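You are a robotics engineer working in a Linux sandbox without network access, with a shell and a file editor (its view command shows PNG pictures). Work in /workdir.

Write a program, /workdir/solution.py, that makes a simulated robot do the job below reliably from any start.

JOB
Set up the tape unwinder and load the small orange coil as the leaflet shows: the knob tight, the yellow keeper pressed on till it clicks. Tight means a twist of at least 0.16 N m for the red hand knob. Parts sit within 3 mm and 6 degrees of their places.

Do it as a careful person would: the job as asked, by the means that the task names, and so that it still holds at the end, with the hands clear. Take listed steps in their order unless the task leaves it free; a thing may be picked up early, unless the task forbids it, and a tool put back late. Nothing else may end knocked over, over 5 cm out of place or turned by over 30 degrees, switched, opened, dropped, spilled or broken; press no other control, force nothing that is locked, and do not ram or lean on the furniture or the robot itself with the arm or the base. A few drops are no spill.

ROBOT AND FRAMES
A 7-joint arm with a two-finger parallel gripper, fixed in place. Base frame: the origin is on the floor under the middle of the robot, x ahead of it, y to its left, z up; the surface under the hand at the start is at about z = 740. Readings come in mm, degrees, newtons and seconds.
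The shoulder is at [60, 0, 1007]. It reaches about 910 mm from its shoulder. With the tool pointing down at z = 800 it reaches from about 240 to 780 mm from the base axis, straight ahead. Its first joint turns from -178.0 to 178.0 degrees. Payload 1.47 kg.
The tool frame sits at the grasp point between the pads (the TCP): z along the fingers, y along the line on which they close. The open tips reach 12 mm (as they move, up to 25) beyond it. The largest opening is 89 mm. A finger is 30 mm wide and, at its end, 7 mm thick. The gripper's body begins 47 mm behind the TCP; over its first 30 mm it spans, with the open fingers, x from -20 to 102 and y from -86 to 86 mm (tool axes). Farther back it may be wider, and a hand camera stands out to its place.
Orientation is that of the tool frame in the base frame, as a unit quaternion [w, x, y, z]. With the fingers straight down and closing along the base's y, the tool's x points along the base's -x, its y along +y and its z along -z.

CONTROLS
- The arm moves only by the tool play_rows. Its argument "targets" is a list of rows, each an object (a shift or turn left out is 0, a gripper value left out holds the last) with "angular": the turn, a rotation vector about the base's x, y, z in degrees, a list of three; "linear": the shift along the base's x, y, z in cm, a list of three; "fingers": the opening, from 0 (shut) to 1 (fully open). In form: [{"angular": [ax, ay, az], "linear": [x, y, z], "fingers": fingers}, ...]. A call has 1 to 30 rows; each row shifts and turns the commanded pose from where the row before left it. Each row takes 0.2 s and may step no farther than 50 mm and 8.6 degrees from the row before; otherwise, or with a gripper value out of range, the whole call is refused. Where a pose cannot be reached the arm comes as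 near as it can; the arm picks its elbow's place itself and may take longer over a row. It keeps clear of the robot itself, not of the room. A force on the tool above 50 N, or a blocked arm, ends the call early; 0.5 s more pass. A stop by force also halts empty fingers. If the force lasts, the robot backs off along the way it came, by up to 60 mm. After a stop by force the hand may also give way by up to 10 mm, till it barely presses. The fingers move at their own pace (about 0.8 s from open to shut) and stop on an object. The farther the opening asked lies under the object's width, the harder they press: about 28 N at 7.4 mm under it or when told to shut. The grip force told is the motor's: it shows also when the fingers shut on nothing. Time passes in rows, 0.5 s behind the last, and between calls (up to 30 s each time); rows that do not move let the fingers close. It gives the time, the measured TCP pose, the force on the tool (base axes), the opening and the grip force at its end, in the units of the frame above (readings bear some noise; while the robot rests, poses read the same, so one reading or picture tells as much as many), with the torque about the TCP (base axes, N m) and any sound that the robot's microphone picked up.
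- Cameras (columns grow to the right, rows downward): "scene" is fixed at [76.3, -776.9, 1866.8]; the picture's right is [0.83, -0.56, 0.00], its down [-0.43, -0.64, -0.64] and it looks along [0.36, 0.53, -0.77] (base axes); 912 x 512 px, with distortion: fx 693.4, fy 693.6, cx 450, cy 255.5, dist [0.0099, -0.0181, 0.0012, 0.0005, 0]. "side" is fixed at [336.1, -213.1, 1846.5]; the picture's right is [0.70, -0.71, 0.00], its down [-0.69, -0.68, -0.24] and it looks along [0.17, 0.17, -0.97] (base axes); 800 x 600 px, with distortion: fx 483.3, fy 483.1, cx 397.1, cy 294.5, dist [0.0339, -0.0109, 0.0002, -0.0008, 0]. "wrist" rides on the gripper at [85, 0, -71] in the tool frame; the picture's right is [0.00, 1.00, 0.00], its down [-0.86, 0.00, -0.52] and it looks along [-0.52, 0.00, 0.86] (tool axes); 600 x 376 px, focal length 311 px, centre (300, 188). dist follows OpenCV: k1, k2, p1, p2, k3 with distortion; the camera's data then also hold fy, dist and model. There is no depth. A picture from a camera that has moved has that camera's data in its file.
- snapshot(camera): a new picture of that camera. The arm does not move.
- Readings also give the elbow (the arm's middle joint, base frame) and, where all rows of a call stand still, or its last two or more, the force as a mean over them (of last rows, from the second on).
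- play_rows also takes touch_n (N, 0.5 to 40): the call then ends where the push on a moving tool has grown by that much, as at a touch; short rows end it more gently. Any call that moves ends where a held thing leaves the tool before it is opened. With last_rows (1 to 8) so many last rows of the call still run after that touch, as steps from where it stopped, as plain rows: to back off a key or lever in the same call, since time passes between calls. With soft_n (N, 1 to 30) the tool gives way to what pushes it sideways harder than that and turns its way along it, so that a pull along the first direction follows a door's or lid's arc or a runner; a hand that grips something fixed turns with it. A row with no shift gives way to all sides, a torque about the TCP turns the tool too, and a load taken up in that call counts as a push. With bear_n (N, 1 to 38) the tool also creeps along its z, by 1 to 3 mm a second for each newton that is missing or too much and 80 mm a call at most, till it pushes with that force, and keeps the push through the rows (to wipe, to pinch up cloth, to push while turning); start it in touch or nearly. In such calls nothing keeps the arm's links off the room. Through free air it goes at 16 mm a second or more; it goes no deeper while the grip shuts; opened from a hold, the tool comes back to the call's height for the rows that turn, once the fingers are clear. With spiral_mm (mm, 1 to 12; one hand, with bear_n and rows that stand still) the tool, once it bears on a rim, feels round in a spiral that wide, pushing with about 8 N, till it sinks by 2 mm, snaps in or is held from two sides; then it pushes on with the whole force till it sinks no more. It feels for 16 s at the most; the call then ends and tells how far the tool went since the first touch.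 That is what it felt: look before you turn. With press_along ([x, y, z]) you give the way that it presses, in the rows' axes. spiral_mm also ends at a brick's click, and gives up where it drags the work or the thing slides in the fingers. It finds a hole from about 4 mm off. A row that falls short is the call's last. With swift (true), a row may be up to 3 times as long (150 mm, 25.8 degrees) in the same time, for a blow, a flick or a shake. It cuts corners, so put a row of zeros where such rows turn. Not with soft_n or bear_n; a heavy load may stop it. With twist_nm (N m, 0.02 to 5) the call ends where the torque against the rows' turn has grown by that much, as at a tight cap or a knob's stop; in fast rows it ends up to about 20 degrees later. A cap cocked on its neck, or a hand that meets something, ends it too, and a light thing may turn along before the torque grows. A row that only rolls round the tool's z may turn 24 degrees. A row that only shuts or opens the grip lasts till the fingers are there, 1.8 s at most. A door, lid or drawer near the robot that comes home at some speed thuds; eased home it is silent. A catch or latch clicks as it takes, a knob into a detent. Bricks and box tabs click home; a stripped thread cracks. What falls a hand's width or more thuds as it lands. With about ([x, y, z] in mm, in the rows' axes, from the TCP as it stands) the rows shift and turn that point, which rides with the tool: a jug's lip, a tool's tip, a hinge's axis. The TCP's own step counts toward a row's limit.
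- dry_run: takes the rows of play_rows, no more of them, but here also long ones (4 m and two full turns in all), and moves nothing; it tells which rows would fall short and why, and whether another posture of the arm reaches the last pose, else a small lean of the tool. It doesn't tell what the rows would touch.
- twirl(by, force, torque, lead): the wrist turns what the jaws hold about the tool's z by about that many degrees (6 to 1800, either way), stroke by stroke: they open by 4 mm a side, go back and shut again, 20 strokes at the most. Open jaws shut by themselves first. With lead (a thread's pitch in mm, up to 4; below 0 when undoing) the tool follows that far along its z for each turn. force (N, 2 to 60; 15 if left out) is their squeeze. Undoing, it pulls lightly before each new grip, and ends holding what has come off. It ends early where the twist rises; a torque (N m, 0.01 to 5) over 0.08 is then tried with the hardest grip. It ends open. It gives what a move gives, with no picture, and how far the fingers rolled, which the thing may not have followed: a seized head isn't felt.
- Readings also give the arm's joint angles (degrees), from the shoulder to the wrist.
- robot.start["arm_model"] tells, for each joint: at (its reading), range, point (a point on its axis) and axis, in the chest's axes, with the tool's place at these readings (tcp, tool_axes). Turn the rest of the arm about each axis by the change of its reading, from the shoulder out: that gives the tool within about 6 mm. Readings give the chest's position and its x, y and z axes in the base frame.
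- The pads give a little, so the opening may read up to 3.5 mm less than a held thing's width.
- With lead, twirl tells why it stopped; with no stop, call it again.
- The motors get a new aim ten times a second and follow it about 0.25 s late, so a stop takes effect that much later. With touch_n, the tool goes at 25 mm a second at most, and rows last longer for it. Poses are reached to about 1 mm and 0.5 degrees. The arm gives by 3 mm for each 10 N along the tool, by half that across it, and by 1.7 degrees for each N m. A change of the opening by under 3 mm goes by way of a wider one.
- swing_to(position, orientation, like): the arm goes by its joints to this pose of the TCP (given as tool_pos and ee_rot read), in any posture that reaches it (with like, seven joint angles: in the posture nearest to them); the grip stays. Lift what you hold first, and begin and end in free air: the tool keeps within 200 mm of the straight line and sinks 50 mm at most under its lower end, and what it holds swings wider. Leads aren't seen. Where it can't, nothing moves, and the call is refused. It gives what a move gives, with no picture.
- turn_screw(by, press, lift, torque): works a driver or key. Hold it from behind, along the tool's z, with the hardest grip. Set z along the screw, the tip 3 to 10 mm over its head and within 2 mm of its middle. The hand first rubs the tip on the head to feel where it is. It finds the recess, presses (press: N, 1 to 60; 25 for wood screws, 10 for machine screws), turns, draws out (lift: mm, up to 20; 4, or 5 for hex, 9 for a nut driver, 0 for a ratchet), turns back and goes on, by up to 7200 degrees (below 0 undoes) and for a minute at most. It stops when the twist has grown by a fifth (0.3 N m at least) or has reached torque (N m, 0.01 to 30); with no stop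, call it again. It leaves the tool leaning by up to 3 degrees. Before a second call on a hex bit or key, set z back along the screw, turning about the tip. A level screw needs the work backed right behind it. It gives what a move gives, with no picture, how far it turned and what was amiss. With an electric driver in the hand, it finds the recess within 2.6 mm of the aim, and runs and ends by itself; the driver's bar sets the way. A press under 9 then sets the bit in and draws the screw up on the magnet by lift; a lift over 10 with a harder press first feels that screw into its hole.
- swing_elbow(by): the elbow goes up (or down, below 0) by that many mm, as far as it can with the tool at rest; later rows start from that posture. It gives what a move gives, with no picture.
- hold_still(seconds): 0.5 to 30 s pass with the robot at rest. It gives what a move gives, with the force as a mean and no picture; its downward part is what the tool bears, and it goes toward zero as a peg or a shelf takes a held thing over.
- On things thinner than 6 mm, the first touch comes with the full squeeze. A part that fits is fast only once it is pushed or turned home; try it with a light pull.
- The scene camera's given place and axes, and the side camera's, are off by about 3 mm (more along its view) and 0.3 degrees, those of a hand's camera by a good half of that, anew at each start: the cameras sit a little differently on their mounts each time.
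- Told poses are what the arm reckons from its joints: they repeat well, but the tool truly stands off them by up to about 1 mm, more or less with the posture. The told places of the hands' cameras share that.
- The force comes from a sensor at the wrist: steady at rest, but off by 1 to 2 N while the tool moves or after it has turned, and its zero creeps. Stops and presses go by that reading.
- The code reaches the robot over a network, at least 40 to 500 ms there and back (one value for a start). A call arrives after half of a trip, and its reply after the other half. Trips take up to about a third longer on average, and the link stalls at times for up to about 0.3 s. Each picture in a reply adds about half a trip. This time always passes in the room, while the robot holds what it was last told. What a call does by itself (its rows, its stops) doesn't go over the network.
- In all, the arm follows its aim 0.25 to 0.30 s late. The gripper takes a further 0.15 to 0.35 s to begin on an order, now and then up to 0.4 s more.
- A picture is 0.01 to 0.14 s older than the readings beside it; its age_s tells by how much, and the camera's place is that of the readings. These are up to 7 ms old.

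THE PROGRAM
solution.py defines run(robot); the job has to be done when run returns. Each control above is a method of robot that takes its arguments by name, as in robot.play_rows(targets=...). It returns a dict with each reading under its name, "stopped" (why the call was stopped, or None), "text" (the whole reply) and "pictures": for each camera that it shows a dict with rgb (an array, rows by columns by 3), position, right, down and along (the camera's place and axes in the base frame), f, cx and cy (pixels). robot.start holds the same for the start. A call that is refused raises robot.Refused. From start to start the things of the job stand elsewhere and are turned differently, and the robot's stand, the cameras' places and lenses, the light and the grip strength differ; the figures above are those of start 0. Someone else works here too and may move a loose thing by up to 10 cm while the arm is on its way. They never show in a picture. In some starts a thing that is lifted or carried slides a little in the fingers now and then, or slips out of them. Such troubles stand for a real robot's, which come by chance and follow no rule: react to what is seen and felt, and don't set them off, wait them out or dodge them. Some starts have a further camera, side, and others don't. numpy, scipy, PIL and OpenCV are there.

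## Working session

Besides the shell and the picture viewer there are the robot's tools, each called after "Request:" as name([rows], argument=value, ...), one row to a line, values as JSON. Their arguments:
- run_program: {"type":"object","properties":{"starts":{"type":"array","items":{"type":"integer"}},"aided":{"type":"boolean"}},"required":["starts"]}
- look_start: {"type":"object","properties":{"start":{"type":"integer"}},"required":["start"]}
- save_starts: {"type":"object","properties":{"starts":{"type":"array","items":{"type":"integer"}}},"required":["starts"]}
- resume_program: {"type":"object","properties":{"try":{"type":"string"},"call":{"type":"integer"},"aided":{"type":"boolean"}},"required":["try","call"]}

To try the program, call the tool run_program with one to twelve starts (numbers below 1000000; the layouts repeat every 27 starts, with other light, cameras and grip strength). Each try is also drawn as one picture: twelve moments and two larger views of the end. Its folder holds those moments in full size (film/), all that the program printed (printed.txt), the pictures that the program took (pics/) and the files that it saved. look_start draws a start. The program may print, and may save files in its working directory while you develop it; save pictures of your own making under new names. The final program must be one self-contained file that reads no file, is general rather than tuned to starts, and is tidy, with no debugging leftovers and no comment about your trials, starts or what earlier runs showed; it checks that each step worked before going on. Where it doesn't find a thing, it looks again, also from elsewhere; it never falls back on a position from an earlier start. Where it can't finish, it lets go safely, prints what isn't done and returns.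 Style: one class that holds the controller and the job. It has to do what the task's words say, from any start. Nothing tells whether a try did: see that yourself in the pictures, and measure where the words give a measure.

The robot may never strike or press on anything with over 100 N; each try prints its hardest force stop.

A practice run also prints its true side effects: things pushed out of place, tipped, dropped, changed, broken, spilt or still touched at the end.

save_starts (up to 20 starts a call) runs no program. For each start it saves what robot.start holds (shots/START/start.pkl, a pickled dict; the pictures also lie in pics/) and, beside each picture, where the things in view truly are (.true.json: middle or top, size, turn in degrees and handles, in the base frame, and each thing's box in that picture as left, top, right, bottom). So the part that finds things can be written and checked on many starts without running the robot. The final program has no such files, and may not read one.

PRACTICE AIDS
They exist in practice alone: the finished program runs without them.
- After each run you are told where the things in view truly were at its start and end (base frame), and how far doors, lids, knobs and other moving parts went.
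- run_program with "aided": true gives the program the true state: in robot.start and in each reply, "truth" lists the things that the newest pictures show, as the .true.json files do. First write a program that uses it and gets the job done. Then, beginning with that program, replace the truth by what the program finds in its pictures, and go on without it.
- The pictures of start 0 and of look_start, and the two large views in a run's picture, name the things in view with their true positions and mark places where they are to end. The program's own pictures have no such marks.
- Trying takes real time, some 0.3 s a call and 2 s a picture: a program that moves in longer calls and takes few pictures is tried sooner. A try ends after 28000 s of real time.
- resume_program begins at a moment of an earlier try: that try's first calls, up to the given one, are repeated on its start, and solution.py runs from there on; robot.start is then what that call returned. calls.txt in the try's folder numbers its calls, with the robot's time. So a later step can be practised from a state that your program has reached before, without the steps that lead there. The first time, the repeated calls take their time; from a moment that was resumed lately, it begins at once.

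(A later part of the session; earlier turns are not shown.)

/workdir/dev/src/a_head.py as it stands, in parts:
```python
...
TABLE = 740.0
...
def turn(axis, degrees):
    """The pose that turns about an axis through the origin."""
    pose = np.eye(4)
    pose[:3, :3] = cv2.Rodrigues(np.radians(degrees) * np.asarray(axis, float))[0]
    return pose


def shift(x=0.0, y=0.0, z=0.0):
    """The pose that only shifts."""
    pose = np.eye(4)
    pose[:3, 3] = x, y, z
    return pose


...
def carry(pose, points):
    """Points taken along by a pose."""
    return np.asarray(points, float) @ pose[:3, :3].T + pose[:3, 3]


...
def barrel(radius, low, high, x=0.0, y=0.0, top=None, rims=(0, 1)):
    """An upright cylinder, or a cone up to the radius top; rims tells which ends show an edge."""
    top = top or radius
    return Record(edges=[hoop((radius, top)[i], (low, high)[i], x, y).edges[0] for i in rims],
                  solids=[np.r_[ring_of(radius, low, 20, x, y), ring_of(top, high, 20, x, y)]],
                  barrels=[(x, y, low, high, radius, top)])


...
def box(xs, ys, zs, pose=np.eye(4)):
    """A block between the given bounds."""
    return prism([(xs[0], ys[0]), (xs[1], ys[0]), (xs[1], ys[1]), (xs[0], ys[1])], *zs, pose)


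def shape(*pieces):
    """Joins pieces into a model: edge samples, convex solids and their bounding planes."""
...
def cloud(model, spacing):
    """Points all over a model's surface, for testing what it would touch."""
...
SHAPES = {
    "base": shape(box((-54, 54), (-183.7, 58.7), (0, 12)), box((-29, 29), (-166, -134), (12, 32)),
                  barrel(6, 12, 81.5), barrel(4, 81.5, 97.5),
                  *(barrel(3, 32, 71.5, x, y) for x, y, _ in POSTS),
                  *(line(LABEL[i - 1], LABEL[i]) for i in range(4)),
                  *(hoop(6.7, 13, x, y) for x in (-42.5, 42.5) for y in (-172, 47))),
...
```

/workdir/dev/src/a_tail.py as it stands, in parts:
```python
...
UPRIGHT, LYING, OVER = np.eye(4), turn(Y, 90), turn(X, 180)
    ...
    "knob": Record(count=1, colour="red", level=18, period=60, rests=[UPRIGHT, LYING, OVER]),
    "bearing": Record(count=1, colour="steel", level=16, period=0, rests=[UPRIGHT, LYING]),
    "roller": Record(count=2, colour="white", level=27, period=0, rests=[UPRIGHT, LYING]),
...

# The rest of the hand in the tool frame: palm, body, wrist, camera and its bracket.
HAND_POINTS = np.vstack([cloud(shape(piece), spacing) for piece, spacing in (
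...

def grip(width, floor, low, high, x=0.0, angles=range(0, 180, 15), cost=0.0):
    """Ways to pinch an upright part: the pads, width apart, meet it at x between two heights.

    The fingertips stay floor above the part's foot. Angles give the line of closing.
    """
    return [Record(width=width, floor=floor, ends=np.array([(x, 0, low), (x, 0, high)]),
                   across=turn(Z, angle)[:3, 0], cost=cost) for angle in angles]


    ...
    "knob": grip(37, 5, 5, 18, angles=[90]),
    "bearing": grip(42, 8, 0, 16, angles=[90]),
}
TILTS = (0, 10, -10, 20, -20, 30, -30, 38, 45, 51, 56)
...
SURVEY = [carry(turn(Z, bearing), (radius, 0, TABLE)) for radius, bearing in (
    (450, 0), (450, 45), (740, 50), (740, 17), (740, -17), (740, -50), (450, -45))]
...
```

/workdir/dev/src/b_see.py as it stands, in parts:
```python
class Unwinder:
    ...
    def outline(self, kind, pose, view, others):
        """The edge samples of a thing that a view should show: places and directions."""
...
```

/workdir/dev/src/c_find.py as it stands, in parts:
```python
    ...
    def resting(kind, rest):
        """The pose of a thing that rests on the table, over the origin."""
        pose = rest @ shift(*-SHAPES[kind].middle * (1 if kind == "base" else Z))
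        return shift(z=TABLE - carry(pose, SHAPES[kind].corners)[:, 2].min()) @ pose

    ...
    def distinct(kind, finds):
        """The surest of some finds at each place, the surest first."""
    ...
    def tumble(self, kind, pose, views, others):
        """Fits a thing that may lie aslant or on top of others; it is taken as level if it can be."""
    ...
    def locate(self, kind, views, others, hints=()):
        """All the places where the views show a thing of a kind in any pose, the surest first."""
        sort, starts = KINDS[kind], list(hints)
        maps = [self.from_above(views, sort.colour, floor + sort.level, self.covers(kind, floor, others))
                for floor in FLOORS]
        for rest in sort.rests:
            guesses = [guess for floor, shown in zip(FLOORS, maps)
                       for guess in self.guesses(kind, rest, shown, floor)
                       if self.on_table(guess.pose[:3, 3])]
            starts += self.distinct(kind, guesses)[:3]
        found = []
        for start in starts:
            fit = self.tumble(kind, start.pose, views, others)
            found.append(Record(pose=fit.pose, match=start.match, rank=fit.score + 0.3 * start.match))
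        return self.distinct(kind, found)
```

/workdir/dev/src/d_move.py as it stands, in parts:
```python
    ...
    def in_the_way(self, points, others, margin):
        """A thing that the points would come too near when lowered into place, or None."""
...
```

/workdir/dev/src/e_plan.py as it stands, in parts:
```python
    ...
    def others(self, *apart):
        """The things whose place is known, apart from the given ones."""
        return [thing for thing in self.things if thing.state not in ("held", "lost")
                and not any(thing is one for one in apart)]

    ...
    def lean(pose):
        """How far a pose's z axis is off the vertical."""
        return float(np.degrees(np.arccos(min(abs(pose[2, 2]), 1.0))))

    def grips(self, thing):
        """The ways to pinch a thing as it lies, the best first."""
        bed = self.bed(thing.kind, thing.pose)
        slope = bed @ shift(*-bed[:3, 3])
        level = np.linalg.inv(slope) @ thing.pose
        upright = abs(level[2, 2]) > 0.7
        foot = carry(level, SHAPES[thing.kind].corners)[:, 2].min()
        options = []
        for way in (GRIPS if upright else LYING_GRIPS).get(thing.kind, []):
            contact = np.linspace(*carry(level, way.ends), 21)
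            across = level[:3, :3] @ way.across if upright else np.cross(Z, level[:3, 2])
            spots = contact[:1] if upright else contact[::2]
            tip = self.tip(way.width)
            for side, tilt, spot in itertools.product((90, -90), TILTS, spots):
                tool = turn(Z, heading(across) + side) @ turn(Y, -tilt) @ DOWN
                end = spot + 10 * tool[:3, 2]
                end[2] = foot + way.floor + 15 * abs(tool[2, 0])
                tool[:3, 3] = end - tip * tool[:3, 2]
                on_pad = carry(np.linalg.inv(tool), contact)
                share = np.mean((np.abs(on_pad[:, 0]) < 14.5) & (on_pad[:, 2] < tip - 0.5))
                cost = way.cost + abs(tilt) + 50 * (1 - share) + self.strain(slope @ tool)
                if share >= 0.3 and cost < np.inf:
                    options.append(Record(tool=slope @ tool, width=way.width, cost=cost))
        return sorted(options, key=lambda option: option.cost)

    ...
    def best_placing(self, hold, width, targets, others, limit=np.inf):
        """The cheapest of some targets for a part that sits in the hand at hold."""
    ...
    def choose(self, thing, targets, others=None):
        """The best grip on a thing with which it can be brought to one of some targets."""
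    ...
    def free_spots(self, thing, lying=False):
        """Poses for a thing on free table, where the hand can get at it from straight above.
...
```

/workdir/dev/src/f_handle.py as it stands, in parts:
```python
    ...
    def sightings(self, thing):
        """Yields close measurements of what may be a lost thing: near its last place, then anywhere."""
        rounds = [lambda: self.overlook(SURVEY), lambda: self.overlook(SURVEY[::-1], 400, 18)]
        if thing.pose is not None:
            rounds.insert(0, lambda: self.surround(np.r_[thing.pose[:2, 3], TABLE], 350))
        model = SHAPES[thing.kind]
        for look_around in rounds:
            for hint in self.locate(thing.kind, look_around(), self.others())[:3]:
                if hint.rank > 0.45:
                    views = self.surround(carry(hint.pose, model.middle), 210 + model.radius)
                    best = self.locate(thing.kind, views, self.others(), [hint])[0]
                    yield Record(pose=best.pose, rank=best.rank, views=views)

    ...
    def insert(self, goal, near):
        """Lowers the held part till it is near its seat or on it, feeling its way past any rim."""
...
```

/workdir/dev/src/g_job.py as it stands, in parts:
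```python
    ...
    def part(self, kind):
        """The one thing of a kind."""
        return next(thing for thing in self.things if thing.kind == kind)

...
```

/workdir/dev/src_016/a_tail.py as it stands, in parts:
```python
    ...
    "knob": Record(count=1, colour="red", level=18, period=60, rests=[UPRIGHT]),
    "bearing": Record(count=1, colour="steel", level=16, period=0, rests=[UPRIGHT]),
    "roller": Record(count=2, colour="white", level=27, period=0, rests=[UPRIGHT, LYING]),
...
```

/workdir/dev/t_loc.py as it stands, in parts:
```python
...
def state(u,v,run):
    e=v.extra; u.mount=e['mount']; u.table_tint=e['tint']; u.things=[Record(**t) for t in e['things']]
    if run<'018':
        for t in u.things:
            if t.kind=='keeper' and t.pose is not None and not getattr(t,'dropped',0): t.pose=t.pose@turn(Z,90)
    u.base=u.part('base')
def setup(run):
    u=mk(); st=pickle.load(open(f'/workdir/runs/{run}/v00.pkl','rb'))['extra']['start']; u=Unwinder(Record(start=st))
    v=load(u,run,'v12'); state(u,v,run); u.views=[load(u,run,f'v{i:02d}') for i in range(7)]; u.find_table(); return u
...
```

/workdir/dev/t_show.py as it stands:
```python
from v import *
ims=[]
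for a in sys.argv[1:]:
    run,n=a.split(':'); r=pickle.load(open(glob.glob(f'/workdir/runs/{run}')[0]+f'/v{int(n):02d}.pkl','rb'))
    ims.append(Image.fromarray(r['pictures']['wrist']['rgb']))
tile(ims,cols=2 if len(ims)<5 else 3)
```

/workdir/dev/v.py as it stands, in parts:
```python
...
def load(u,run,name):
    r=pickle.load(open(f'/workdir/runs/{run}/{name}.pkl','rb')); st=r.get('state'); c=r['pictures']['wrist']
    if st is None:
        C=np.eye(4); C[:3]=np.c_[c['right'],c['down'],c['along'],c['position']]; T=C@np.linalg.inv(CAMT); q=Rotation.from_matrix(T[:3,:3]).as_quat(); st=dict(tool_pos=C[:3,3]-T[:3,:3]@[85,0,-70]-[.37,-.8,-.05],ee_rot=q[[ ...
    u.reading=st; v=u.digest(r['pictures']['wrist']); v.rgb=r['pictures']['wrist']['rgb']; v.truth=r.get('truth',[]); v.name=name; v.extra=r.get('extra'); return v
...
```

Request:
run_program(starts=[17,18,20,23], aided=true)

```text
start 17: the program ran to its end; ended at 784 s after 415 calls; force stops 0; side effects: none; picture: runs/018_start17/film.png
truly, at the start (base frame, mm): thrust bearing middle [746.0, -190.0, 748.0], turned 99.0 degrees; coil plate middle [517.0, 306.0, 758.0], turned -122.0 degrees; centring pin middle [472.0, -65.0, 757.0], turned 130.0 degrees; centring pin middle [624.0, -167.0, 757.0], turned 55.0 degrees; centring pin middle [369.0, -352.0, 757.0], turned 178.0 degrees; small orange tape coil middle [724.0, -374.0, 751.0], turned 109.0 degrees; three-armed coil retainer middle [837.0, 328.0, 749.0], turned 8.0 degrees; white guide roller middle [685.0, -105.0, 755.0], turned 33.0 degrees; white guide roller middle [434.0, -382.0, 755.0], turned 8.0 degrees; red hand knob middle [435.0, 131.0, 749.0], turned 80.0 degrees; yellow roller keeper middle [536.0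, -224.0, 747.0], turned 176.0 degrees
truly, at the end (base frame, mm): thrust bearing middle [560.0, 41.0, 760.0], turned 112.0 degrees; coil plate middle [560.0, 40.0, 786.0], turned 149.0 degrees; centring pin middle [536.0, 0.0, 785.0], turned 144.0 degrees; centring pin middle [537.0, 81.0, 785.0], turned 84.0 degrees; centring pin middle [607.0, 39.0, 785.0], turned -135.0 degrees; small orange tape coil middle [560.0, 39.0, 787.0], turned -92.0 degrees; three-armed coil retainer middle [552.0, 54.0, 813.0], turned 29.0 degrees; white guide roller middle [547.0, -110.0, 787.0], turned 34.0 degrees; white guide roller middle [573.0, -110.0, 787.0], turned 23.0 degrees; red hand knob middle [560.0, 40.0, 832.0], turned 68.0 degrees; yellow roller keeper middle [560.0, -110.0, 810.0], turned -90.0 degrees; leaflet middle [929.0, 0.0, 873.0], turned -90.0 degrees
Could not place the bearing: the bearing slipped out of the fingers.
Could not place the plate: the plate is not where it was.
Could not place the plate: the plate slipped out of the fingers.
Could not place the plate: the plate slipped out of the fingers.
Could not place the pin: the pin slipped out of the fingers.
The job is done.
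clock 784.2 pictures 91

start 18: the program ran to its end; ended at 1262 s after 722 calls; force stops 0; side effects: none; picture: runs/018_start18/film.png
truly, at the start (base frame, mm): thrust bearing middle [677.0, -48.0, 748.0], turned 79.0 degrees; coil plate middle [626.0, 120.0, 758.0], turned -109.0 degrees; centring pin middle [420.0, 55.0, 757.0], turned 98.0 degrees; centring pin middle [469.0, -190.0, 757.0], turned 31.0 degrees; centring pin middle [338.0, -393.0, 757.0], turned 24.0 degrees; small orange tape coil middle [674.0, -367.0, 751.0], turned 69.0 degrees; three-armed coil retainer middle [833.0, 392.0, 749.0], turned -80.0 degrees; white guide roller middle [435.0, -457.0, 755.0], turned -118.0 degrees; white guide roller middle [681.0, -514.0, 755.0], turned 160.0 degrees; red hand knob middle [687.0, -140.0, 749.0], turned -83.0 degrees; yellow roller keeper middle [381.0, -127.0, 747.0], turned 60.0 degrees
truly, at the end (base frame, mm): thrust bearing middle [560.0, -60.0, 760.0], turned 67.0 degrees; coil plate middle [560.0, -60.0, 786.0], turned -90.0 degrees; centring pin middle [537.0, -19.0, 785.0], turned 67.0 degrees; centring pin middle [536.0, -100.0, 785.0], turned 65.0 degrees; centring pin middle [607.0, -60.0, 785.0], turned 84.0 degrees; small orange tape coil middle [560.0, -60.0, 787.0], turned 29.0 degrees; three-armed coil retainer middle [577.0, -60.0, 813.0], turned -91.0 degrees; white guide roller middle [573.0, -210.0, 787.0], turned -118.0 degrees; white guide roller middle [548.0, -210.0, 787.0], turned -158.0 degrees; red hand knob middle [560.0, -60.0, 832.0], turned -51.0 degrees; yellow roller keeper middle [371.0, -294.0, 747.0], turned 122.0 degrees
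Could not place the bearing: the bearing slipped out of the fingers.
Could not place the bearing: the fingers did not get hold of the bearing.
Could not place the pin: the pin slipped out of the fingers.
Could not place the knob: the knob slipped out of the fingers.
Could not place the keeper: the keeper slipped out of the fingers.
Could not place the keeper: the keeper slipped out of the fingers.
Could not place the keeper: the keeper slipped out of the fingers.
Not done: place the keeper.
clock 1261.8 pictures 152

start 20: the program ran to its end; ended at 1133 s after 627 calls; force stops 1, the hardest at 50 N; side effects: none; picture: runs/018_start20/film.png
truly, at the start (base frame, mm): thrust bearing middle [453.0, -31.0, 748.0], turned -180.0 degrees; coil plate middle [685.0, 71.0, 758.0], turned -79.0 degrees; centring pin middle [370.0, -118.0, 757.0], turned -52.0 degrees; centring pin middle [443.0, -284.0, 757.0], turned -69.0 degrees; centring pin middle [343.0, -395.0, 757.0], turned 23.0 degrees; small orange tape coil middle [726.0, -463.0, 751.0], turned -112.0 degrees; three-armed coil retainer middle [571.0, 334.0, 749.0], turned -119.0 degrees; white guide roller middle [561.0, -412.0, 755.0], turned 160.0 degrees; white guide roller middle [504.0, -522.0, 755.0], turned 113.0 degrees; red hand knob middle [420.0, -153.0, 749.0], turned -69.0 degrees; yellow roller keeper middle [761.0, -115.0, 747.0], turned 9.0 degrees
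truly, at the end (base frame, mm): thrust bearing middle [534.0, -50.0, 760.0], turned 165.0 degrees; coil plate middle [685.0, 71.0, 758.0], turned -79.0 degrees; centring pin middle [370.0, -118.0, 757.0], turned -52.0 degrees; centring pin middle [443.0, -284.0, 757.0], turned -69.0 degrees; centring pin middle [343.0, -395.0, 757.0], turned 23.0 degrees; small orange tape coil middle [726.0, -463.0, 751.0], turned -112.0 degrees; three-armed coil retainer middle [571.0, 334.0, 749.0], turned -119.0 degrees; white guide roller middle [561.0, -412.0, 755.0], turned 160.0 degrees; white guide roller middle [504.0, -522.0, 755.0], turned 113.0 degrees; red hand knob middle [420.0, -153.0, 749.0], turned -69.0 degrees; yellow roller keeper middle [761.0, -115.0, 747.0], turned 9.0 degrees
Could not place the bearing: the bearing slipped out of the fingers.
Could not place the bearing: the fingers met something over the bearing.
Could not place the bearing: the bearing is not where it was.
Could not place the bearing: the fingers met something over the bearing.
Could not place the bearing: the fingers met something over the bearing.
Could not place the bearing: the fingers met something over the bearing.
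Could not place the bearing: the bearing is not where it was.
Could not place the bearing: the fingers met something over the bearing.
Could not place the bearing: the fingers met something over the bearing.
Could not place the bearing: the bearing is not where it was.
Could not place the bearing: the fingers met something over the bearing.
Could not place the bearing: the fingers met something over the bearing.
Not done: place the bearing, place the plate, place the pin, place the pin, place the pin, line up the plate, place the coil, line up the coil, place the retainer, line up the retainer, place the knob, tighten the knob, place the roller, place the roller, place the keeper.
clock 1133.2 pictures 184

start 23: the program ran to its end; ended at 799 s after 408 calls; force stops 0; side effects: none; picture: runs/018_start23/film.png
truly, at the start (base frame, mm): thrust bearing middle [681.0, -385.0, 748.0], turned -164.0 degrees; coil plate middle [475.0, 41.0, 758.0], turned 105.0 degrees; centring pin middle [387.0, -328.0, 757.0], turned -124.0 degrees; centring pin middle [559.0, -480.0, 757.0], turned -51.0 degrees; centring pin middle [425.0, -351.0, 757.0], turned -108.0 degrees; small orange tape coil middle [534.0, -689.0, 751.0], turned 176.0 degrees; three-armed coil retainer middle [623.0, 261.0, 749.0], turned 172.0 degrees; white guide roller middle [658.0, -163.0, 755.0], turned -24.0 degrees; white guide roller middle [699.0, -215.0, 755.0], turned 112.0 degrees; red hand knob middle [655.0, -80.0, 749.0], turned -66.0 degrees; yellow roller keeper middle [445.0, -250.0, 747.0], turned 122.0 degrees; leaflet middle [837.0, -106.0, 873.0], turned -89.0 degrees
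truly, at the end (base frame, mm): thrust bearing middle [560.0, -160.0, 760.0], turned -151.0 degrees; coil plate middle [560.0, -160.0, 786.0], turned 30.0 degrees; centring pin middle [536.0, -119.0, 785.0], turned -94.0 degrees; centring pin middle [537.0, -200.0, 785.0], turned 9.0 degrees; centring pin middle [607.0, -160.0, 785.0], turned -77.0 degrees; small orange tape coil middle [561.0, -161.0, 787.0], turned -105.0 degrees; three-armed coil retainer middle [552.0, -174.0, 813.0], turned 149.0 degrees; white guide roller middle [573.0, -310.0, 787.0], turned -36.0 degrees; white guide roller middle [548.0, -310.0, 787.0], turned 170.0 degrees; red hand knob middle [560.0, -160.0, 832.0], turned -50.0 degrees; yellow roller keeper middle [560.0, -310.0, 810.0], turned 90.0 degrees; leaflet middle [837.0, -106.0, 873.0], turned -89.0 degrees
Could not place the plate: the roller slipped out of the fingers.
Could not place the plate: the plate slipped out of the fingers.
Could not place the coil: the coil is not where it was.
The job is done.
clock 799.1 pictures 84
```

```bash
cd /workdir; grep -n "DROP\|TROUBLE\|LOCATE\|TAKE\|took\|put at" runs/018_start18/log.txt | sed -n '/keeper/,$p' | cut -c1-210 | tail -42
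```

```text
748:[579 1038s] put at (384.2,-236.4,750.9) y-32 t90.0 8
762:[589 1047s] TAKE keeper (384.6,-236.5,750.9) y137 t90.0 seat
763:[589 1047s] took False
764:[589 1047s] TAKE keeper (384.6,-236.5,750.9) y137 t90.0 aside
765:[589 1047s] took False
766:[589 1047s] TAKE keeper (384.6,-236.5,750.9) y137 t90.0 aside
777:[599 1063s] took True
780:[600 1065s] put at (384.2,-236.4,750.9) y-32 t90.0 8
794:[610 1074s] TAKE keeper (384.3,-236.5,750.9) y123 t90.0 seat
795:[610 1074s] took False
796:[610 1074s] TAKE keeper (384.3,-236.5,750.9) y123 t90.0 aside
797:[610 1074s] took False
798:[610 1074s] TAKE keeper (384.3,-236.5,750.9) y123 t90.0 aside
809:[620 1089s] took True
812:[621 1091s] put at (384.2,-236.4,750.9) y-32 t90.0 8
826:[631 1100s] TAKE keeper (384.1,-235.3,750.9) y110 t90.0 seat
827:[631 1100s] took False
828:[631 1100s] TAKE keeper (384.1,-235.3,750.9) y110 t90.0 aside
829:[631 1100s] took False
830:[631 1100s] TAKE keeper (384.1,-235.3,750.9) y110 t90.0 aside
841:[641 1115s] took True
844:[642 1118s] put at (384.2,-236.4,750.9) y-32 t90.0 8
858:[652 1127s] TAKE keeper (383.9,-236.5,750.9) y135 t90.0 seat
859:[652 1127s] took False
860:[652 1127s] TAKE keeper (383.9,-236.5,750.9) y135 t90.0 aside
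861:[652 1127s] took False
862:[652 1127s] TAKE keeper (383.9,-236.5,750.9) y135 t90.0 aside
873:[662 1143s] took True
875:[662 1143s] DROP keeper row 3 8
878:[664 1147s] TROUBLE the keeper slipped out of the fingers
888:[676 1164s] LOCATE keeper (394.2,-242.4,750.6) y153 t78.0 1.02; (387.8,-268.3,787.7) y176 t77.4 0.40 est-true [-2.5  1.2  1. ] tilt 90
896:[686 1183s] LOCATE keeper (394.2,-242.2,749.7) y152 t77.1 1.04; (417.1,-219.4,784.3) y150 t76.7 0.36; (393.9,-271.6,815.6) y138 t76.3 0.32 est-true [-2.4  1.3  0.3] tilt 90
897:[686 1183s] TAKE keeper (394.2,-242.2,749.7) y152 t77.1 seat
898:[686 1183s] took False
899:[686 1183s] TAKE keeper (394.2,-242.2,749.7) y152 t77.1 aside
900:[686 1183s] took False
901:[686 1183s] TAKE keeper (394.2,-242.2,749.7) y152 t77.1 aside
912:[696 1205s] took True
914:[696 1205s] DROP keeper row 14 27
917:[698 1212s] TROUBLE the keeper slipped out of the fingers
927:[710 1231s] LOCATE keeper (370.8,-293.5,740.0) y122 t0.0 1.02; (391.6,-278.6,740.0) y128 t0.0 0.40; (422.5,-252.7,836.9) y10 t84.2 0.24 est-true [-0.2  0.5 -0.1] tilt 0
936:[721 1252s] LOCATE keeper (371.0,-293.1,740.0) y122 t0.0 1.07; (370.0,-321.7,752.4) y-120 t90.0 0.19 est-true [-0.   0.9 -0.1] tilt 0
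```

```bash
cd /workdir; cat dev/seg.sh; grep -n "DROP\|TROUBLE\|LOCATE\|TAKE\|took\|put at\|above 50\|force" runs/018_start20/log.txt | cut -c1-230 | head -16
```

```text
#!/bin/sh
# seg.sh RUN FROM TO : condensed log between call numbers
awk -v a=$2 -v b=$3 '{n=substr($1,2)+0} n>=a&&n<=b' /workdir/runs/$1/log.txt | sed 's/ J \[[^]]*\]//; s/stopped in row [0-9]*: the force on the tool changed.*/TOUCH/; s/; the commanded pose.*//; s/np.float64([0-9.]*)/s/; s/  */ /g' | cut -c1-${4:-190}
37:[35 62s] TAKE bearing (452.4,-31.3,740.0) y-0 t0.0 seat
49:[46 82s] took True
51:[46 82s] DROP bearing row 4 9
54:[48 87s] TROUBLE the bearing slipped out of the fingers
64:[60 104s] LOCATE bearing (533.5,-49.8,752.0) y0 t0.0 0.81; (605.4,289.5,761.5) y41 t69.0 0.53; (563.3,354.6,783.5) y-146 t79.4 0.51 est-true [-0.5  0.2  0. ] tilt 0
72:[70 121s] LOCATE bearing (533.7,-49.8,752.0) y-0 t0.0 0.84; (595.7,-197.5,764.5) y34 t78.8 0.56; (511.7,-213.4,762.2) y-127 t79.1 0.52 est-true [-0.3  0.2  0. ] tilt 0
73:[70 121s] TAKE bearing (533.7,-49.8,752.0) y-0 t0.0 aside
79:[76 135s]     1 {'touch_n': 5} (533.9,-50.3,790.8) y-15 t0.7 w 56.0 F [-0.1  0.2  0. ] J [-23  18  17 127  -9  35  16] stopped in row 1: the force on the tool changed by as much as was asked; the commanded pose now lies on the 
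80:[76 135s] TROUBLE the fingers met something over the bearing
89:[87 150s] LOCATE bearing (551.9,365.8,762.2) y178 t82.6 0.75; (606.2,288.9,775.8) y30 t76.6 0.44; (534.4,301.0,771.9) y-179 t82.5 0.40 est-true [ 25.8 415.9   1.2] tilt 0
99:[99 170s] LOCATE bearing (590.4,81.1,812.2) y173 t65.5 0.64; (549.2,367.5,747.6) y109 t87.6 0.56; (609.2,100.8,748.0) y0 t0.0 0.33 est-true [ 63.4 133.3  48.9] tilt 0
100:[99 170s] TAKE bearing (590.4,81.1,812.2) y173 t65.5 seat
101:[99 170s] took False
102:[99 170s] TAKE bearing (590.4,81.1,812.2) y173 t65.5 aside
103:[99 170s] took False
104:[99 170s] TAKE bearing (590.4,81.1,812.2) y173 t65.5 aside
```

```bash
cd /workdir; sh dev/seg.sh 018_start20 70 135 200 | grep -v "hold_still\|look " | head -60; cd dev; python3 t_show.py 018_start20:20 018_start20:22
```

```text
[70 121s] LOCATE bearing (533.7,-49.8,752.0) y-0 t0.0 0.84; (595.7,-197.5,764.5) y34 t78.8 0.56; (511.7,-213.4,762.2) y-127 t79.1 0.52 est-true [-0.3 0.2 0. ] tilt 0
[70 121s] TAKE bearing (533.7,-49.8,752.0) y-0 t0.0 aside
[71 130s] 8 (534.0,-49.6,857.5) y-15 t0.2 w 56.0 F [ 0.3 0.2 -0.2] 
[73 131s] fit bearing (8, 8, 0, 0, 0, 0) (534.2,-49.7,752.0) y-0 t0.0 d [0.5 0.2 0. ] score 0.74 shown 0.77 est-true [0.2 0.3 0. ] tilt 0 
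[74 132s] 2 (534.0,-49.4,824.0) y-15 t0.3 w 56.0 F [ 0. 0.1 -0.1] 
[75 134s] 1 {'touch_n': 5} (534.5,-50.5,791.1) y-15 t0.5 w 56.0 F [ 0.4 -0.8 3.8] 
[76 135s] 1 {'touch_n': 5} (533.9,-50.3,790.8) y-15 t0.7 w 56.0 F [-0.1 0.2 0. ] TOUCH
[76 135s] TROUBLE the fingers met something over the bearing
[78 139s] 6 (534.0,-49.7,865.9) y-15 t0.3 w 56.0 F [0.4 0.3 0.3] 
[79 142s] 10 (532.8,-194.5,988.9) y-20 t19.9 w 88.7 F [ 0.1 0.1 -0.1] 
[82 145s] 9 (545.4,-51.8,988.8) y-6 t20.3 w 88.7 F [ 0.2 -0.1 -0.2] 
[85 149s] 10 (559.4,90.8,988.6) y9 t20.0 w 88.7 F [ 0.3 -0.5 -0.2] 
[87 150s] LOCATE bearing (551.9,365.8,762.2) y178 t82.6 0.75; (606.2,288.9,775.8) y30 t76.6 0.44; (534.4,301.0,771.9) y-179 t82.5 0.40 est-true [ 25.8 415.9 1.2] tilt 0
[88 158s] 12 (587.7,276.2,892.4) y25 t26.2 w 88.7 F [ 0.1 -0.2 0.1] 
[89 159s] swing_elbow {'by': 150} (587.7,276.3,892.4) y25 t26.2 w 88.7 F [ 0.2 -0.1 0. ] out of reach, approached as far as the arm can: row 1
[92 163s] 10 (538.9,351.1,892.8) y33 t26.3 w 88.7 F [ 0.2 -0.1 -0.1] 
[93 164s] swing_elbow {'by': 150} (538.9,351.1,892.6) y33 t26.2 w 88.7 F [ 0.2 -0.3 0. ] out of reach, approached as far as the arm can: row 1
[96 168s] 11 (490.0,426.5,892.5) y41 t26.2 w 88.7 F [ 0. -0.1 -0.2] 
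[97 169s] swing_elbow {'by': 150} (490.2,426.5,892.6) y41 t26.2 w 88.7 F [ 0. -0.2 -0.2] out of reach, approached as far as the arm can: row 1
[99 170s] LOCATE bearing (590.4,81.1,812.2) y173 t65.5 0.64; (549.2,367.5,747.6) y109 t87.6 0.56; (609.2,100.8,748.0) y0 t0.0 0.33 est-true [ 63.4 133.3 48.9] tilt 0
[99 170s] TAKE bearing (590.4,81.1,812.2) y173 t65.5 seat
[99 170s] took False
[99 170s] TAKE bearing (590.4,81.1,812.2) y173 t65.5 aside
[99 170s] took False
[99 170s] TAKE bearing (590.4,81.1,812.2) y173 t65.5 aside
[100 181s] 18 (607.3,85.8,890.6) y17 t24.2 w 56.0 F [0.2 0. 0. ] 
[102 182s] fit bearing (8, 8, 0, 0, 0, 20) (597.4,81.9,809.1) y176 t66.1 d [ 7. 0.8 -3.1] score 0.06 shown 1.00 est-true [ 69.7 135.7 45.8] tilt 0 
[102 182s] TROUBLE the bearing is not where it was
[104 185s] 6 (606.6,86.5,966.2) y18 t24.5 w 56.0 F [ 0.1 0. -0.1] 
[105 190s] 17 (621.9,-60.2,989.1) y-5 t20.2 w 88.7 F [ 0.3 0. -0.1] 
[108 193s] 9 (601.8,81.6,988.9) y8 t19.7 w 88.7 F [0.1 0.1 0. ] 
[111 197s] 10 (583.0,223.4,988.3) y21 t20.2 w 88.7 F [ 0.1 -0.1 -0.1] 
[112 198s] swing_elbow {'by': 150} (583.0,223.3,988.2) y21 t20.2 w 88.7 F [0.2 0. 0. ] out of reach, approached as far as the arm can: row 1
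[114 199s] LOCATE bearing (553.7,376.8,765.1) y-146 t78.7 0.62; (539.7,-42.4,778.1) y1 t22.8 0.48; (531.5,-182.1,809.1) y-163 t68.0 0.47 est-true [ 27.6 426.9 3.6] tilt 0
[115 207s] 9 (588.8,287.4,894.4) y26 t27.4 w 88.7 F [0.4 0. 0.1] 
[116 208s] swing_elbow {'by': 150} (588.8,287.4,894.7) y26 t27.4 w 88.7 F [0.3 0. 0.1] out of reach, approached as far as the arm can: row 1
[119 212s] 10 (539.3,359.9,894.8) y34 t27.5 w 88.7 F [ 0.2 -0.1 -0.1] 
[120 213s] swing_elbow {'by': 150} (539.3,359.8,894.6) y34 t27.5 w 88.7 F [ 0.3 -0.2 -0.3] out of reach, approached as far as the arm can: row 1
[123 216s] 10 (489.4,435.6,894.8) y42 t27.0 w 88.7 F [0.4 0. 0.1] 
[124 217s] swing_elbow {'by': 150} (489.5,435.5,894.8) y42 t27.0 w 88.7 F [0.2 0.1 0.1] out of reach, approached as far as the arm can: row 1
[126 218s] LOCATE bearing (550.1,381.3,749.3) y152 t76.0 0.52; (633.0,151.6,854.0) y117 t84.7 0.38; (630.1,120.9,828.2) y-60 t89.0 0.30 est-true [ 23.9 431.3 -12.6] tilt 0
[127 229s] 24 (524.8,-132.7,918.3) y-14 t20.1 w 88.7 F [-0.1 0.2 0. ] 
[130 232s] 7 (531.0,-40.6,918.6) y-4 t20.1 w 88.7 F [ 0.1 0.2 -0.1] 
[133 236s] 7 (539.2,49.3,919.0) y5 t20.0 w 88.7 F [ 0.2 -0.1 0. ] 
[135 237s] LOCATE bearing (533.8,-49.8,752.0) y5 t0.0 0.84; (513.1,-213.4,774.4) y-155 t74.1 0.52; (634.1,108.8,839.0) y109 t89.1 0.32 est-true [-0.2 0.2 0. ] tilt 0
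[135 237s] TAKE bearing (533.8,-49.8,752.0) y5 t0.0 aside
```

View /workdir/dev/z.png

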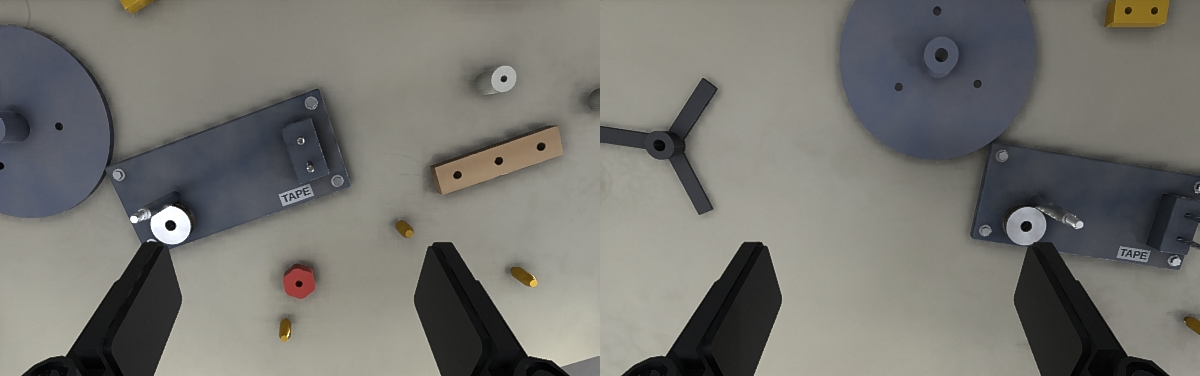

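```bash
cd /workdir; grep -n -B6 -A2 "above\|too high\|50 N" runs/018_start20/log.txt | sed 's/ J \[[^]]*\]//' | cut -c1-260 | head -20; grep -n "stopped in" runs/018_start20/log.txt | grep -v "changed by" | cut -c1-300; echo; sh dev/seg.sh 018_start18 58 100 170 | grep -v "hold_still\|look " | grep -B8 -A1 "did not get hold"; grep -n "look" runs/018_start18/log.txt | awk -F'[][ ]' '$2>675 && $2<690'
```

```text
313-[347 619s] LOCATE bearing (533.7,-49.8,752.0) y-0 t0.0 0.87; (555.3,-214.6,858.1) y-90 t72.2 0.49; (515.8,-210.7,779.5) y120 t79.6 0.47 est-true [-0.3  0.2  0. ] tilt 0
314-[347 619s] TAKE bearing (533.7,-49.8,752.0) y-0 t0.0 aside
315-[348 628s]     8  (534.4,-50.4,857.7) y-15 t0.2 w 56.0 F [ 0.   0.2 -0.4] 
316-[350 629s] look 100 (534.3,-50.1,857.7) y-15 t0.2
317-[350 629s]   fit bearing (8, 8, 0, 0, 0, 0) (533.8,-49.6,752.0) y-0 t0.0 d [0.1 0.2 0. ] score 0.70 shown 0.78 est-true [-0.2  0.4  0. ] tilt 0 
318-[351 630s]     2  (534.1,-49.0,824.5) y-16 t0.3 w 56.0 F [ 0.2  0.1 -0.5] 
319:[352 632s]     1 {'touch_n': 5} (533.0,-49.8,791.2) y-16 t0.2 w 56.0 F [ 0.   0.2 -0.2] stops so far: 1, the hardest at 50 N stopped in row 1: the force on the tool passed its limit at 50 N (the readings are from after the stop); the commanded pose is now 
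320:[353 633s]     1 {'touch_n': 5} (533.5,-49.8,791.1) y-16 t0.4 w 56.0 F [-1.1  0.2  1.2] stops so far: 1, the hardest at 50 N stopped in row 1: the force on the tool changed by as much as was asked; the commanded pose now lies on the row's line, as far alon
321-[353 633s] TROUBLE the fingers met something over the bearing
322:[354 635s]     hold_still  (533.6,-49.9,791.3) y-16 t0.2 w 56.0 F [-0.4  0.1  0.5] stops so far: 1, the hardest at 50 N
323:[355 636s]     6  (533.6,-49.9,866.2) y-16 t0.2 w 56.0 F [-0.3 -0.1  0. ] stops so far: 1, the hardest at 50 N
324:[356 639s]     10  (531.3,-194.5,989.2) y-20 t19.7 w 88.7 F [-0.2 -0.2  0.4] stops so far: 1, the hardest at 50 N
325-[358 640s] look 101 (531.4,-194.2,988.8) y-20 t19.6
326:[359 643s]     9  (545.5,-51.2,988.4) y-5 t20.1 w 88.7 F [ 0.  -0.2  0.2] stops so far: 1, the hardest at 50 N
327-[361 644s] look 102 (545.5,-51.5,988.4) y-5 t20.1
328:[362 646s]     9  (558.0,91.1,989.0) y9 t20.2 w 88.7 F [ 0.  -0.1  0. ] stops so far: 1, the hardest at 50 N
329-[364 647s] look 103 (558.0,90.7,989.0) y9 t20.2
330-[364 647s] LOCATE bearing (553.0,373.4,775.8) y123 t80.6 0.66; (605.0,292.3,763.8) y77 t67.0 0.51; (526.2,300.0,771.1) y91 t76.3 0.37 est-true [ 26.9 423.6  14.5] tilt 0
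331:[365 655s]     11  (588.8,283.2,905.3) y26 t26.9 w 88.7 F [-0.3  0.   0. ] stops so far: 1, the hardest at 50 N
332-[367 656s] look 104 (588.9,283.3,905.4) y26 t27.0
319:[352 632s]     1 {'touch_n': 5} (533.0,-49.8,791.2) y-16 t0.2 w 56.0 F [ 0.   0.2 -0.2] J [ -8  17   2 127  -1  35  10] stops so far: 1, the hardest at 50 N stopped in row 1: the force on the tool passed its limit at 50 N (the readings are from after the stop); the commanded pose is now the meas

[68 120s] TAKE bearing (629.4,-50.8,746.7) y1 t18.7 aside
[69 131s] 15 (639.3,-51.1,850.1) y1 t18.3 w 56.0 F [ 0.2 0.3 -0.4] 
[71 132s] fit bearing (8, 8, 0, 0, 0, 0) (629.6,-50.8,746.6) y1 t18.7 d [ 0.1 -0.1 -0. ] score 0.80 shown 1.00 est-true [0.1 0.1 0.2] tilt 19 
[72 133s] 2 (653.1,-50.9,815.4) y1 t19.0 w 56.0 F [ 0.1 0.3 -0.3] 
[73 135s] 1 {'touch_n': 5} (641.2,-51.7,781.1) y1 t18.7 w 56.0 F [ 0. -0.2 -0.1] 
[74 136s] 1 {'touch_n': 5} (639.1,-50.7,775.6) y1 t18.9 w 56.0 F [ 0. -0.1 0. ] 
[75 137s] 1 (639.1,-50.8,775.7) y1 t18.9 w 0.0 F [0. 0.1 0. ] 
[76 139s] 1 (639.1,-50.8,775.7) y1 t18.9 w 56.0 F [-0.1 -0.1 0.2] 
[76 139s] TROUBLE the fingers did not get hold of the bearing
[78 142s] 6 (639.4,-50.3,851.0) y1 t18.8 w 56.0 F [-0.3 0.3 -0.3] 
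887:[676 1164s] look 140 (481.7,-127.5,988.8) y-15 t19.9
891:[680 1176s] look 141 (331.8,-313.5,892.3) y-43 t19.8
893:[683 1180s] look 142 (381.0,-234.0,891.9) y-32 t20.3
895:[686 1183s] look 143 (430.1,-153.8,891.8) y-19 t20.0
903:[689 1196s] look 144 (397.0,-244.3,838.3) y-32 t13.0
```

```bash
cd /workdir; python3 - <<'EOF'
def sub(fn,a,b):
    s=open(fn).read(); assert s.count(a)==1,(fn,a,s.count(a)); open(fn,'w').write(s.replace(a,b))
def between(fn,a,b,new):
    s=open(fn).read(); i=s.index(a); j=s.index(b,i) if b else len(s); open(fn,'w').write(s[:i]+new+s[j:])
F='dev/src/a_tail.py'
between(F,'# The rest of the hand','def grip(','''# The rest of the hand in the tool frame: palm, body, wrist, and the camera with its bracket.
HAND_POINTS = np.vstack([cloud(shape(piece), spacing) for piece, spacing in (
    (box((-20, 20), (-45, 45), (-80, -45)), 6), (barrel(40, -150, -77), 14),
    (barrel(46, -290, -150), 18), (box((20, 104), (-24, 24), (-110, -45)), 8))])


''')
sub(F,'level=16, period=0, rests=[UPRIGHT, LYING]','level=16, period=0, rests=[UPRIGHT]')
sub(F,'    "bearing": grip(42, 8, 0, 16, angles=[90]),\n','')
F='dev/src/e_plan.py'
sub(F,'''            spots = contact[:1] if upright else contact[::2]
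''','''            past = np.outer(np.arange(-12, 13, 4), level[:3, 2])
            spots = contact[:1] if upright else np.r_[contact[0] + past[:3], contact[::2], contact[-1] + past[4:]]
''')
F='dev/src/c_find.py'
between(F,'            starts += self.distinct',None,'''            starts += self.distinct(kind, guesses)[:5]
        found = []
        for start in starts:
            fit = self.tumble(kind, start.pose, views, others)
            rank = fit.score + 0.3 * start.match - self.doubt(kind, fit.pose, views, others)
            found.append(Record(pose=fit.pose, match=start.match, rank=rank))
        return self.distinct(kind, found)

    def doubt(self, kind, pose, views, others):
        """How much speaks against a pose: seen from one side only, inside a thing, or in the air."""
        points = carry(pose, cloud(SHAPES[kind], SHAPES[kind].radius / 4))
        seen = sum(self.outline(kind, pose, view, others)[2] > 0.4 for view in views)
        foot = points[:, 2].min() - TABLE
        inside = foot < -4 or self.in_the_way(points, others, -3.5) is not None
        afloat = foot > 4 and self.in_the_way(points, others, 5) is None
        return 0.1 * (seen < 2) + 0.15 * inside + 0.2 * afloat
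''')
F='dev/src/f_handle.py'
between(F,'        rounds = [lambda','                if hint.rank','''        model, rounds = SHAPES[thing.kind], [(self.overlook, SURVEY), (self.overlook, SURVEY, 400, 18)]
        hints = []
        if thing.pose is not None:
            rounds.insert(0, (self.surround, np.r_[thing.pose[:2, 3], TABLE], 350))
            hints.append(Record(pose=thing.pose, match=0.3))
        for look_around, *where in rounds:
            for hint in self.locate(thing.kind, look_around(*where), self.others(), hints)[:3]:
''')
EOF
cat > dev/t_rest.py <<'EOF'
from t_loc import *
run='018_start18'; u=setup(run); v=load(u,run,'v143'); state(u,v,run)
def tl(h): return round(u.lean(thing.pose@np.linalg.inv(h)))
rng=np.random.default_rng(0)
for kind,rest in (('keeper',LYING),('knob',OVER),('knob',LYING),('roller',LYING),('pin',LYING)):
  thing=u.part(kind); keep=dict(vars(thing))
  for xy in ((384,-236),(500,-400),(650,-480)):
    for yaw in (0,100,220):
        thing.pose=shift(*xy)@turn(Z,yaw)@u.resting(kind,rest); thing.state='loose'; out=[]; t0=time.time()
        for _ in range(5):
            if thing.pose[2,2]>.9: break
            sp=u.free_spots(thing); p=u.choose(thing,sp)
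            if not p: sp=u.free_spots(thing,True); p=u.choose(thing,sp)
            if not p: out.append('FAIL'); break
            g=tl(p.hold); thing.pose=u.best_placing(p.hold,p.width,sp,u.others(thing)).pose
            out.append(f'c{p.cost:.0f} t{g}->{tl(p.hold)} z{thing.pose[2,2]:.0f}')
        print(kind,round(rest[2,2]),xy,yaw,out,f'{time.time()-t0:.0f}s')
  vars(thing).update(keep)
EOF
cd dev; timeout 550 python3 t_rest.py
```

```text
keeper 0 (384, -236) 0 ['c83 t20->70 z1'] 2s
keeper 0 (384, -236) 100 ['c99 t20->70 z1'] 4s
keeper 0 (384, -236) 220 ['c89 t20->70 z1'] 2s
keeper 0 (500, -400) 0 ['c79 t0->0 z0', 'c76 t20->70 z1'] 5s
keeper 0 (500, -400) 100 ['FAIL'] 3s
keeper 0 (500, -400) 220 ['FAIL'] 5s
keeper 0 (650, -480) 0 ['c87 t10->10 z0', 'c7 t0->0 z0', 'c7 t0->0 z0', 'c7 t0->0 z0', 'c7 t0->0 z0'] 5s
keeper 0 (650, -480) 100 ['c98 t20->70 z1'] 1s
keeper 0 (650, -480) 220 ['FAIL'] 0s
knob -1 (384, -236) 0 ['FAIL'] 1s
knob -1 (384, -236) 100 ['FAIL'] 1s
knob -1 (384, -236) 220 ['FAIL'] 1s
knob -1 (500, -400) 0 ['FAIL'] 1s
knob -1 (500, -400) 100 ['FAIL'] 1s
knob -1 (500, -400) 220 ['FAIL'] 1s
knob -1 (650, -480) 0 ['c110 t56->34 z0', 'c45 t20->70 z1'] 1s
knob -1 (650, -480) 100 ['FAIL'] 0s
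knob -1 (650, -480) 220 ['FAIL'] 0s
knob 0 (384, -236) 0 ['c50 t20->70 z1'] 1s
knob 0 (384, -236) 100 ['c66 t20->70 z1'] 2s
knob 0 (384, -236) 220 ['c56 t20->70 z1'] 1s
knob 0 (500, -400) 0 ['c91 t20->70 z1'] 2s
knob 0 (500, -400) 100 ['FAIL'] 4s
knob 0 (500, -400) 220 ['FAIL'] 5s
knob 0 (650, -480) 0 ['c91 t10->10 z0', 'c5 t0->0 z0', 'c5 t0->0 z0', 'c5 t0->0 z0', 'c5 t0->0 z0'] 6s
knob 0 (650, -480) 100 ['c65 t20->70 z1'] 1s
knob 0 (650, -480) 220 ['FAIL'] 0s
roller 0 (384, -236) 0 ['c60 t20->70 z1'] 1s
roller 0 (384, -236) 100 ['c76 t20->70 z1'] 1s
roller 0 (384, -236) 220 ['c65 t20->70 z1'] 1s
roller 0 (500, -400) 0 ['c147 t30->60 z1'] 2s
roller 0 (500, -400) 100 ['FAIL'] 3s
roller 0 (500, -400) 220 ['FAIL'] 4s
roller 0 (650, -480) 0 ['c84 t10->10 z0', 'c11 t0->0 z0', 'c11 t0->0 z0', 'c11 t0->0 z0', 'c11 t0->0 z0'] 4s
roller 0 (650, -480) 100 ['c75 t20->70 z1'] 0s
roller 0 (650, -480) 220 ['FAIL'] 0s
pin 0 (384, -236) 0 ['c73 t20->70 z1'] 1s
pin 0 (384, -236) 100 ['c89 t20->70 z1'] 2s
pin 0 (384, -236) 220 ['c78 t20->70 z1'] 2s
pin 0 (500, -400) 0 ['c46 t0->0 z0', 'c63 t20->70 z1'] 3s
pin 0 (500, -400) 100 ['FAIL'] 3s
pin 0 (500, -400) 220 ['FAIL'] 4s
pin 0 (650, -480) 0 ['c83 t10->10 z0', 'c6 t0->0 z0', 'c6 t0->0 z0', 'c6 t0->0 z0', 'c6 t0->0 z0'] 4s
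pin 0 (650, -480) 100 ['c87 t20->70 z1'] 0s
pin 0 (650, -480) 220 ['FAIL'] 0s
```

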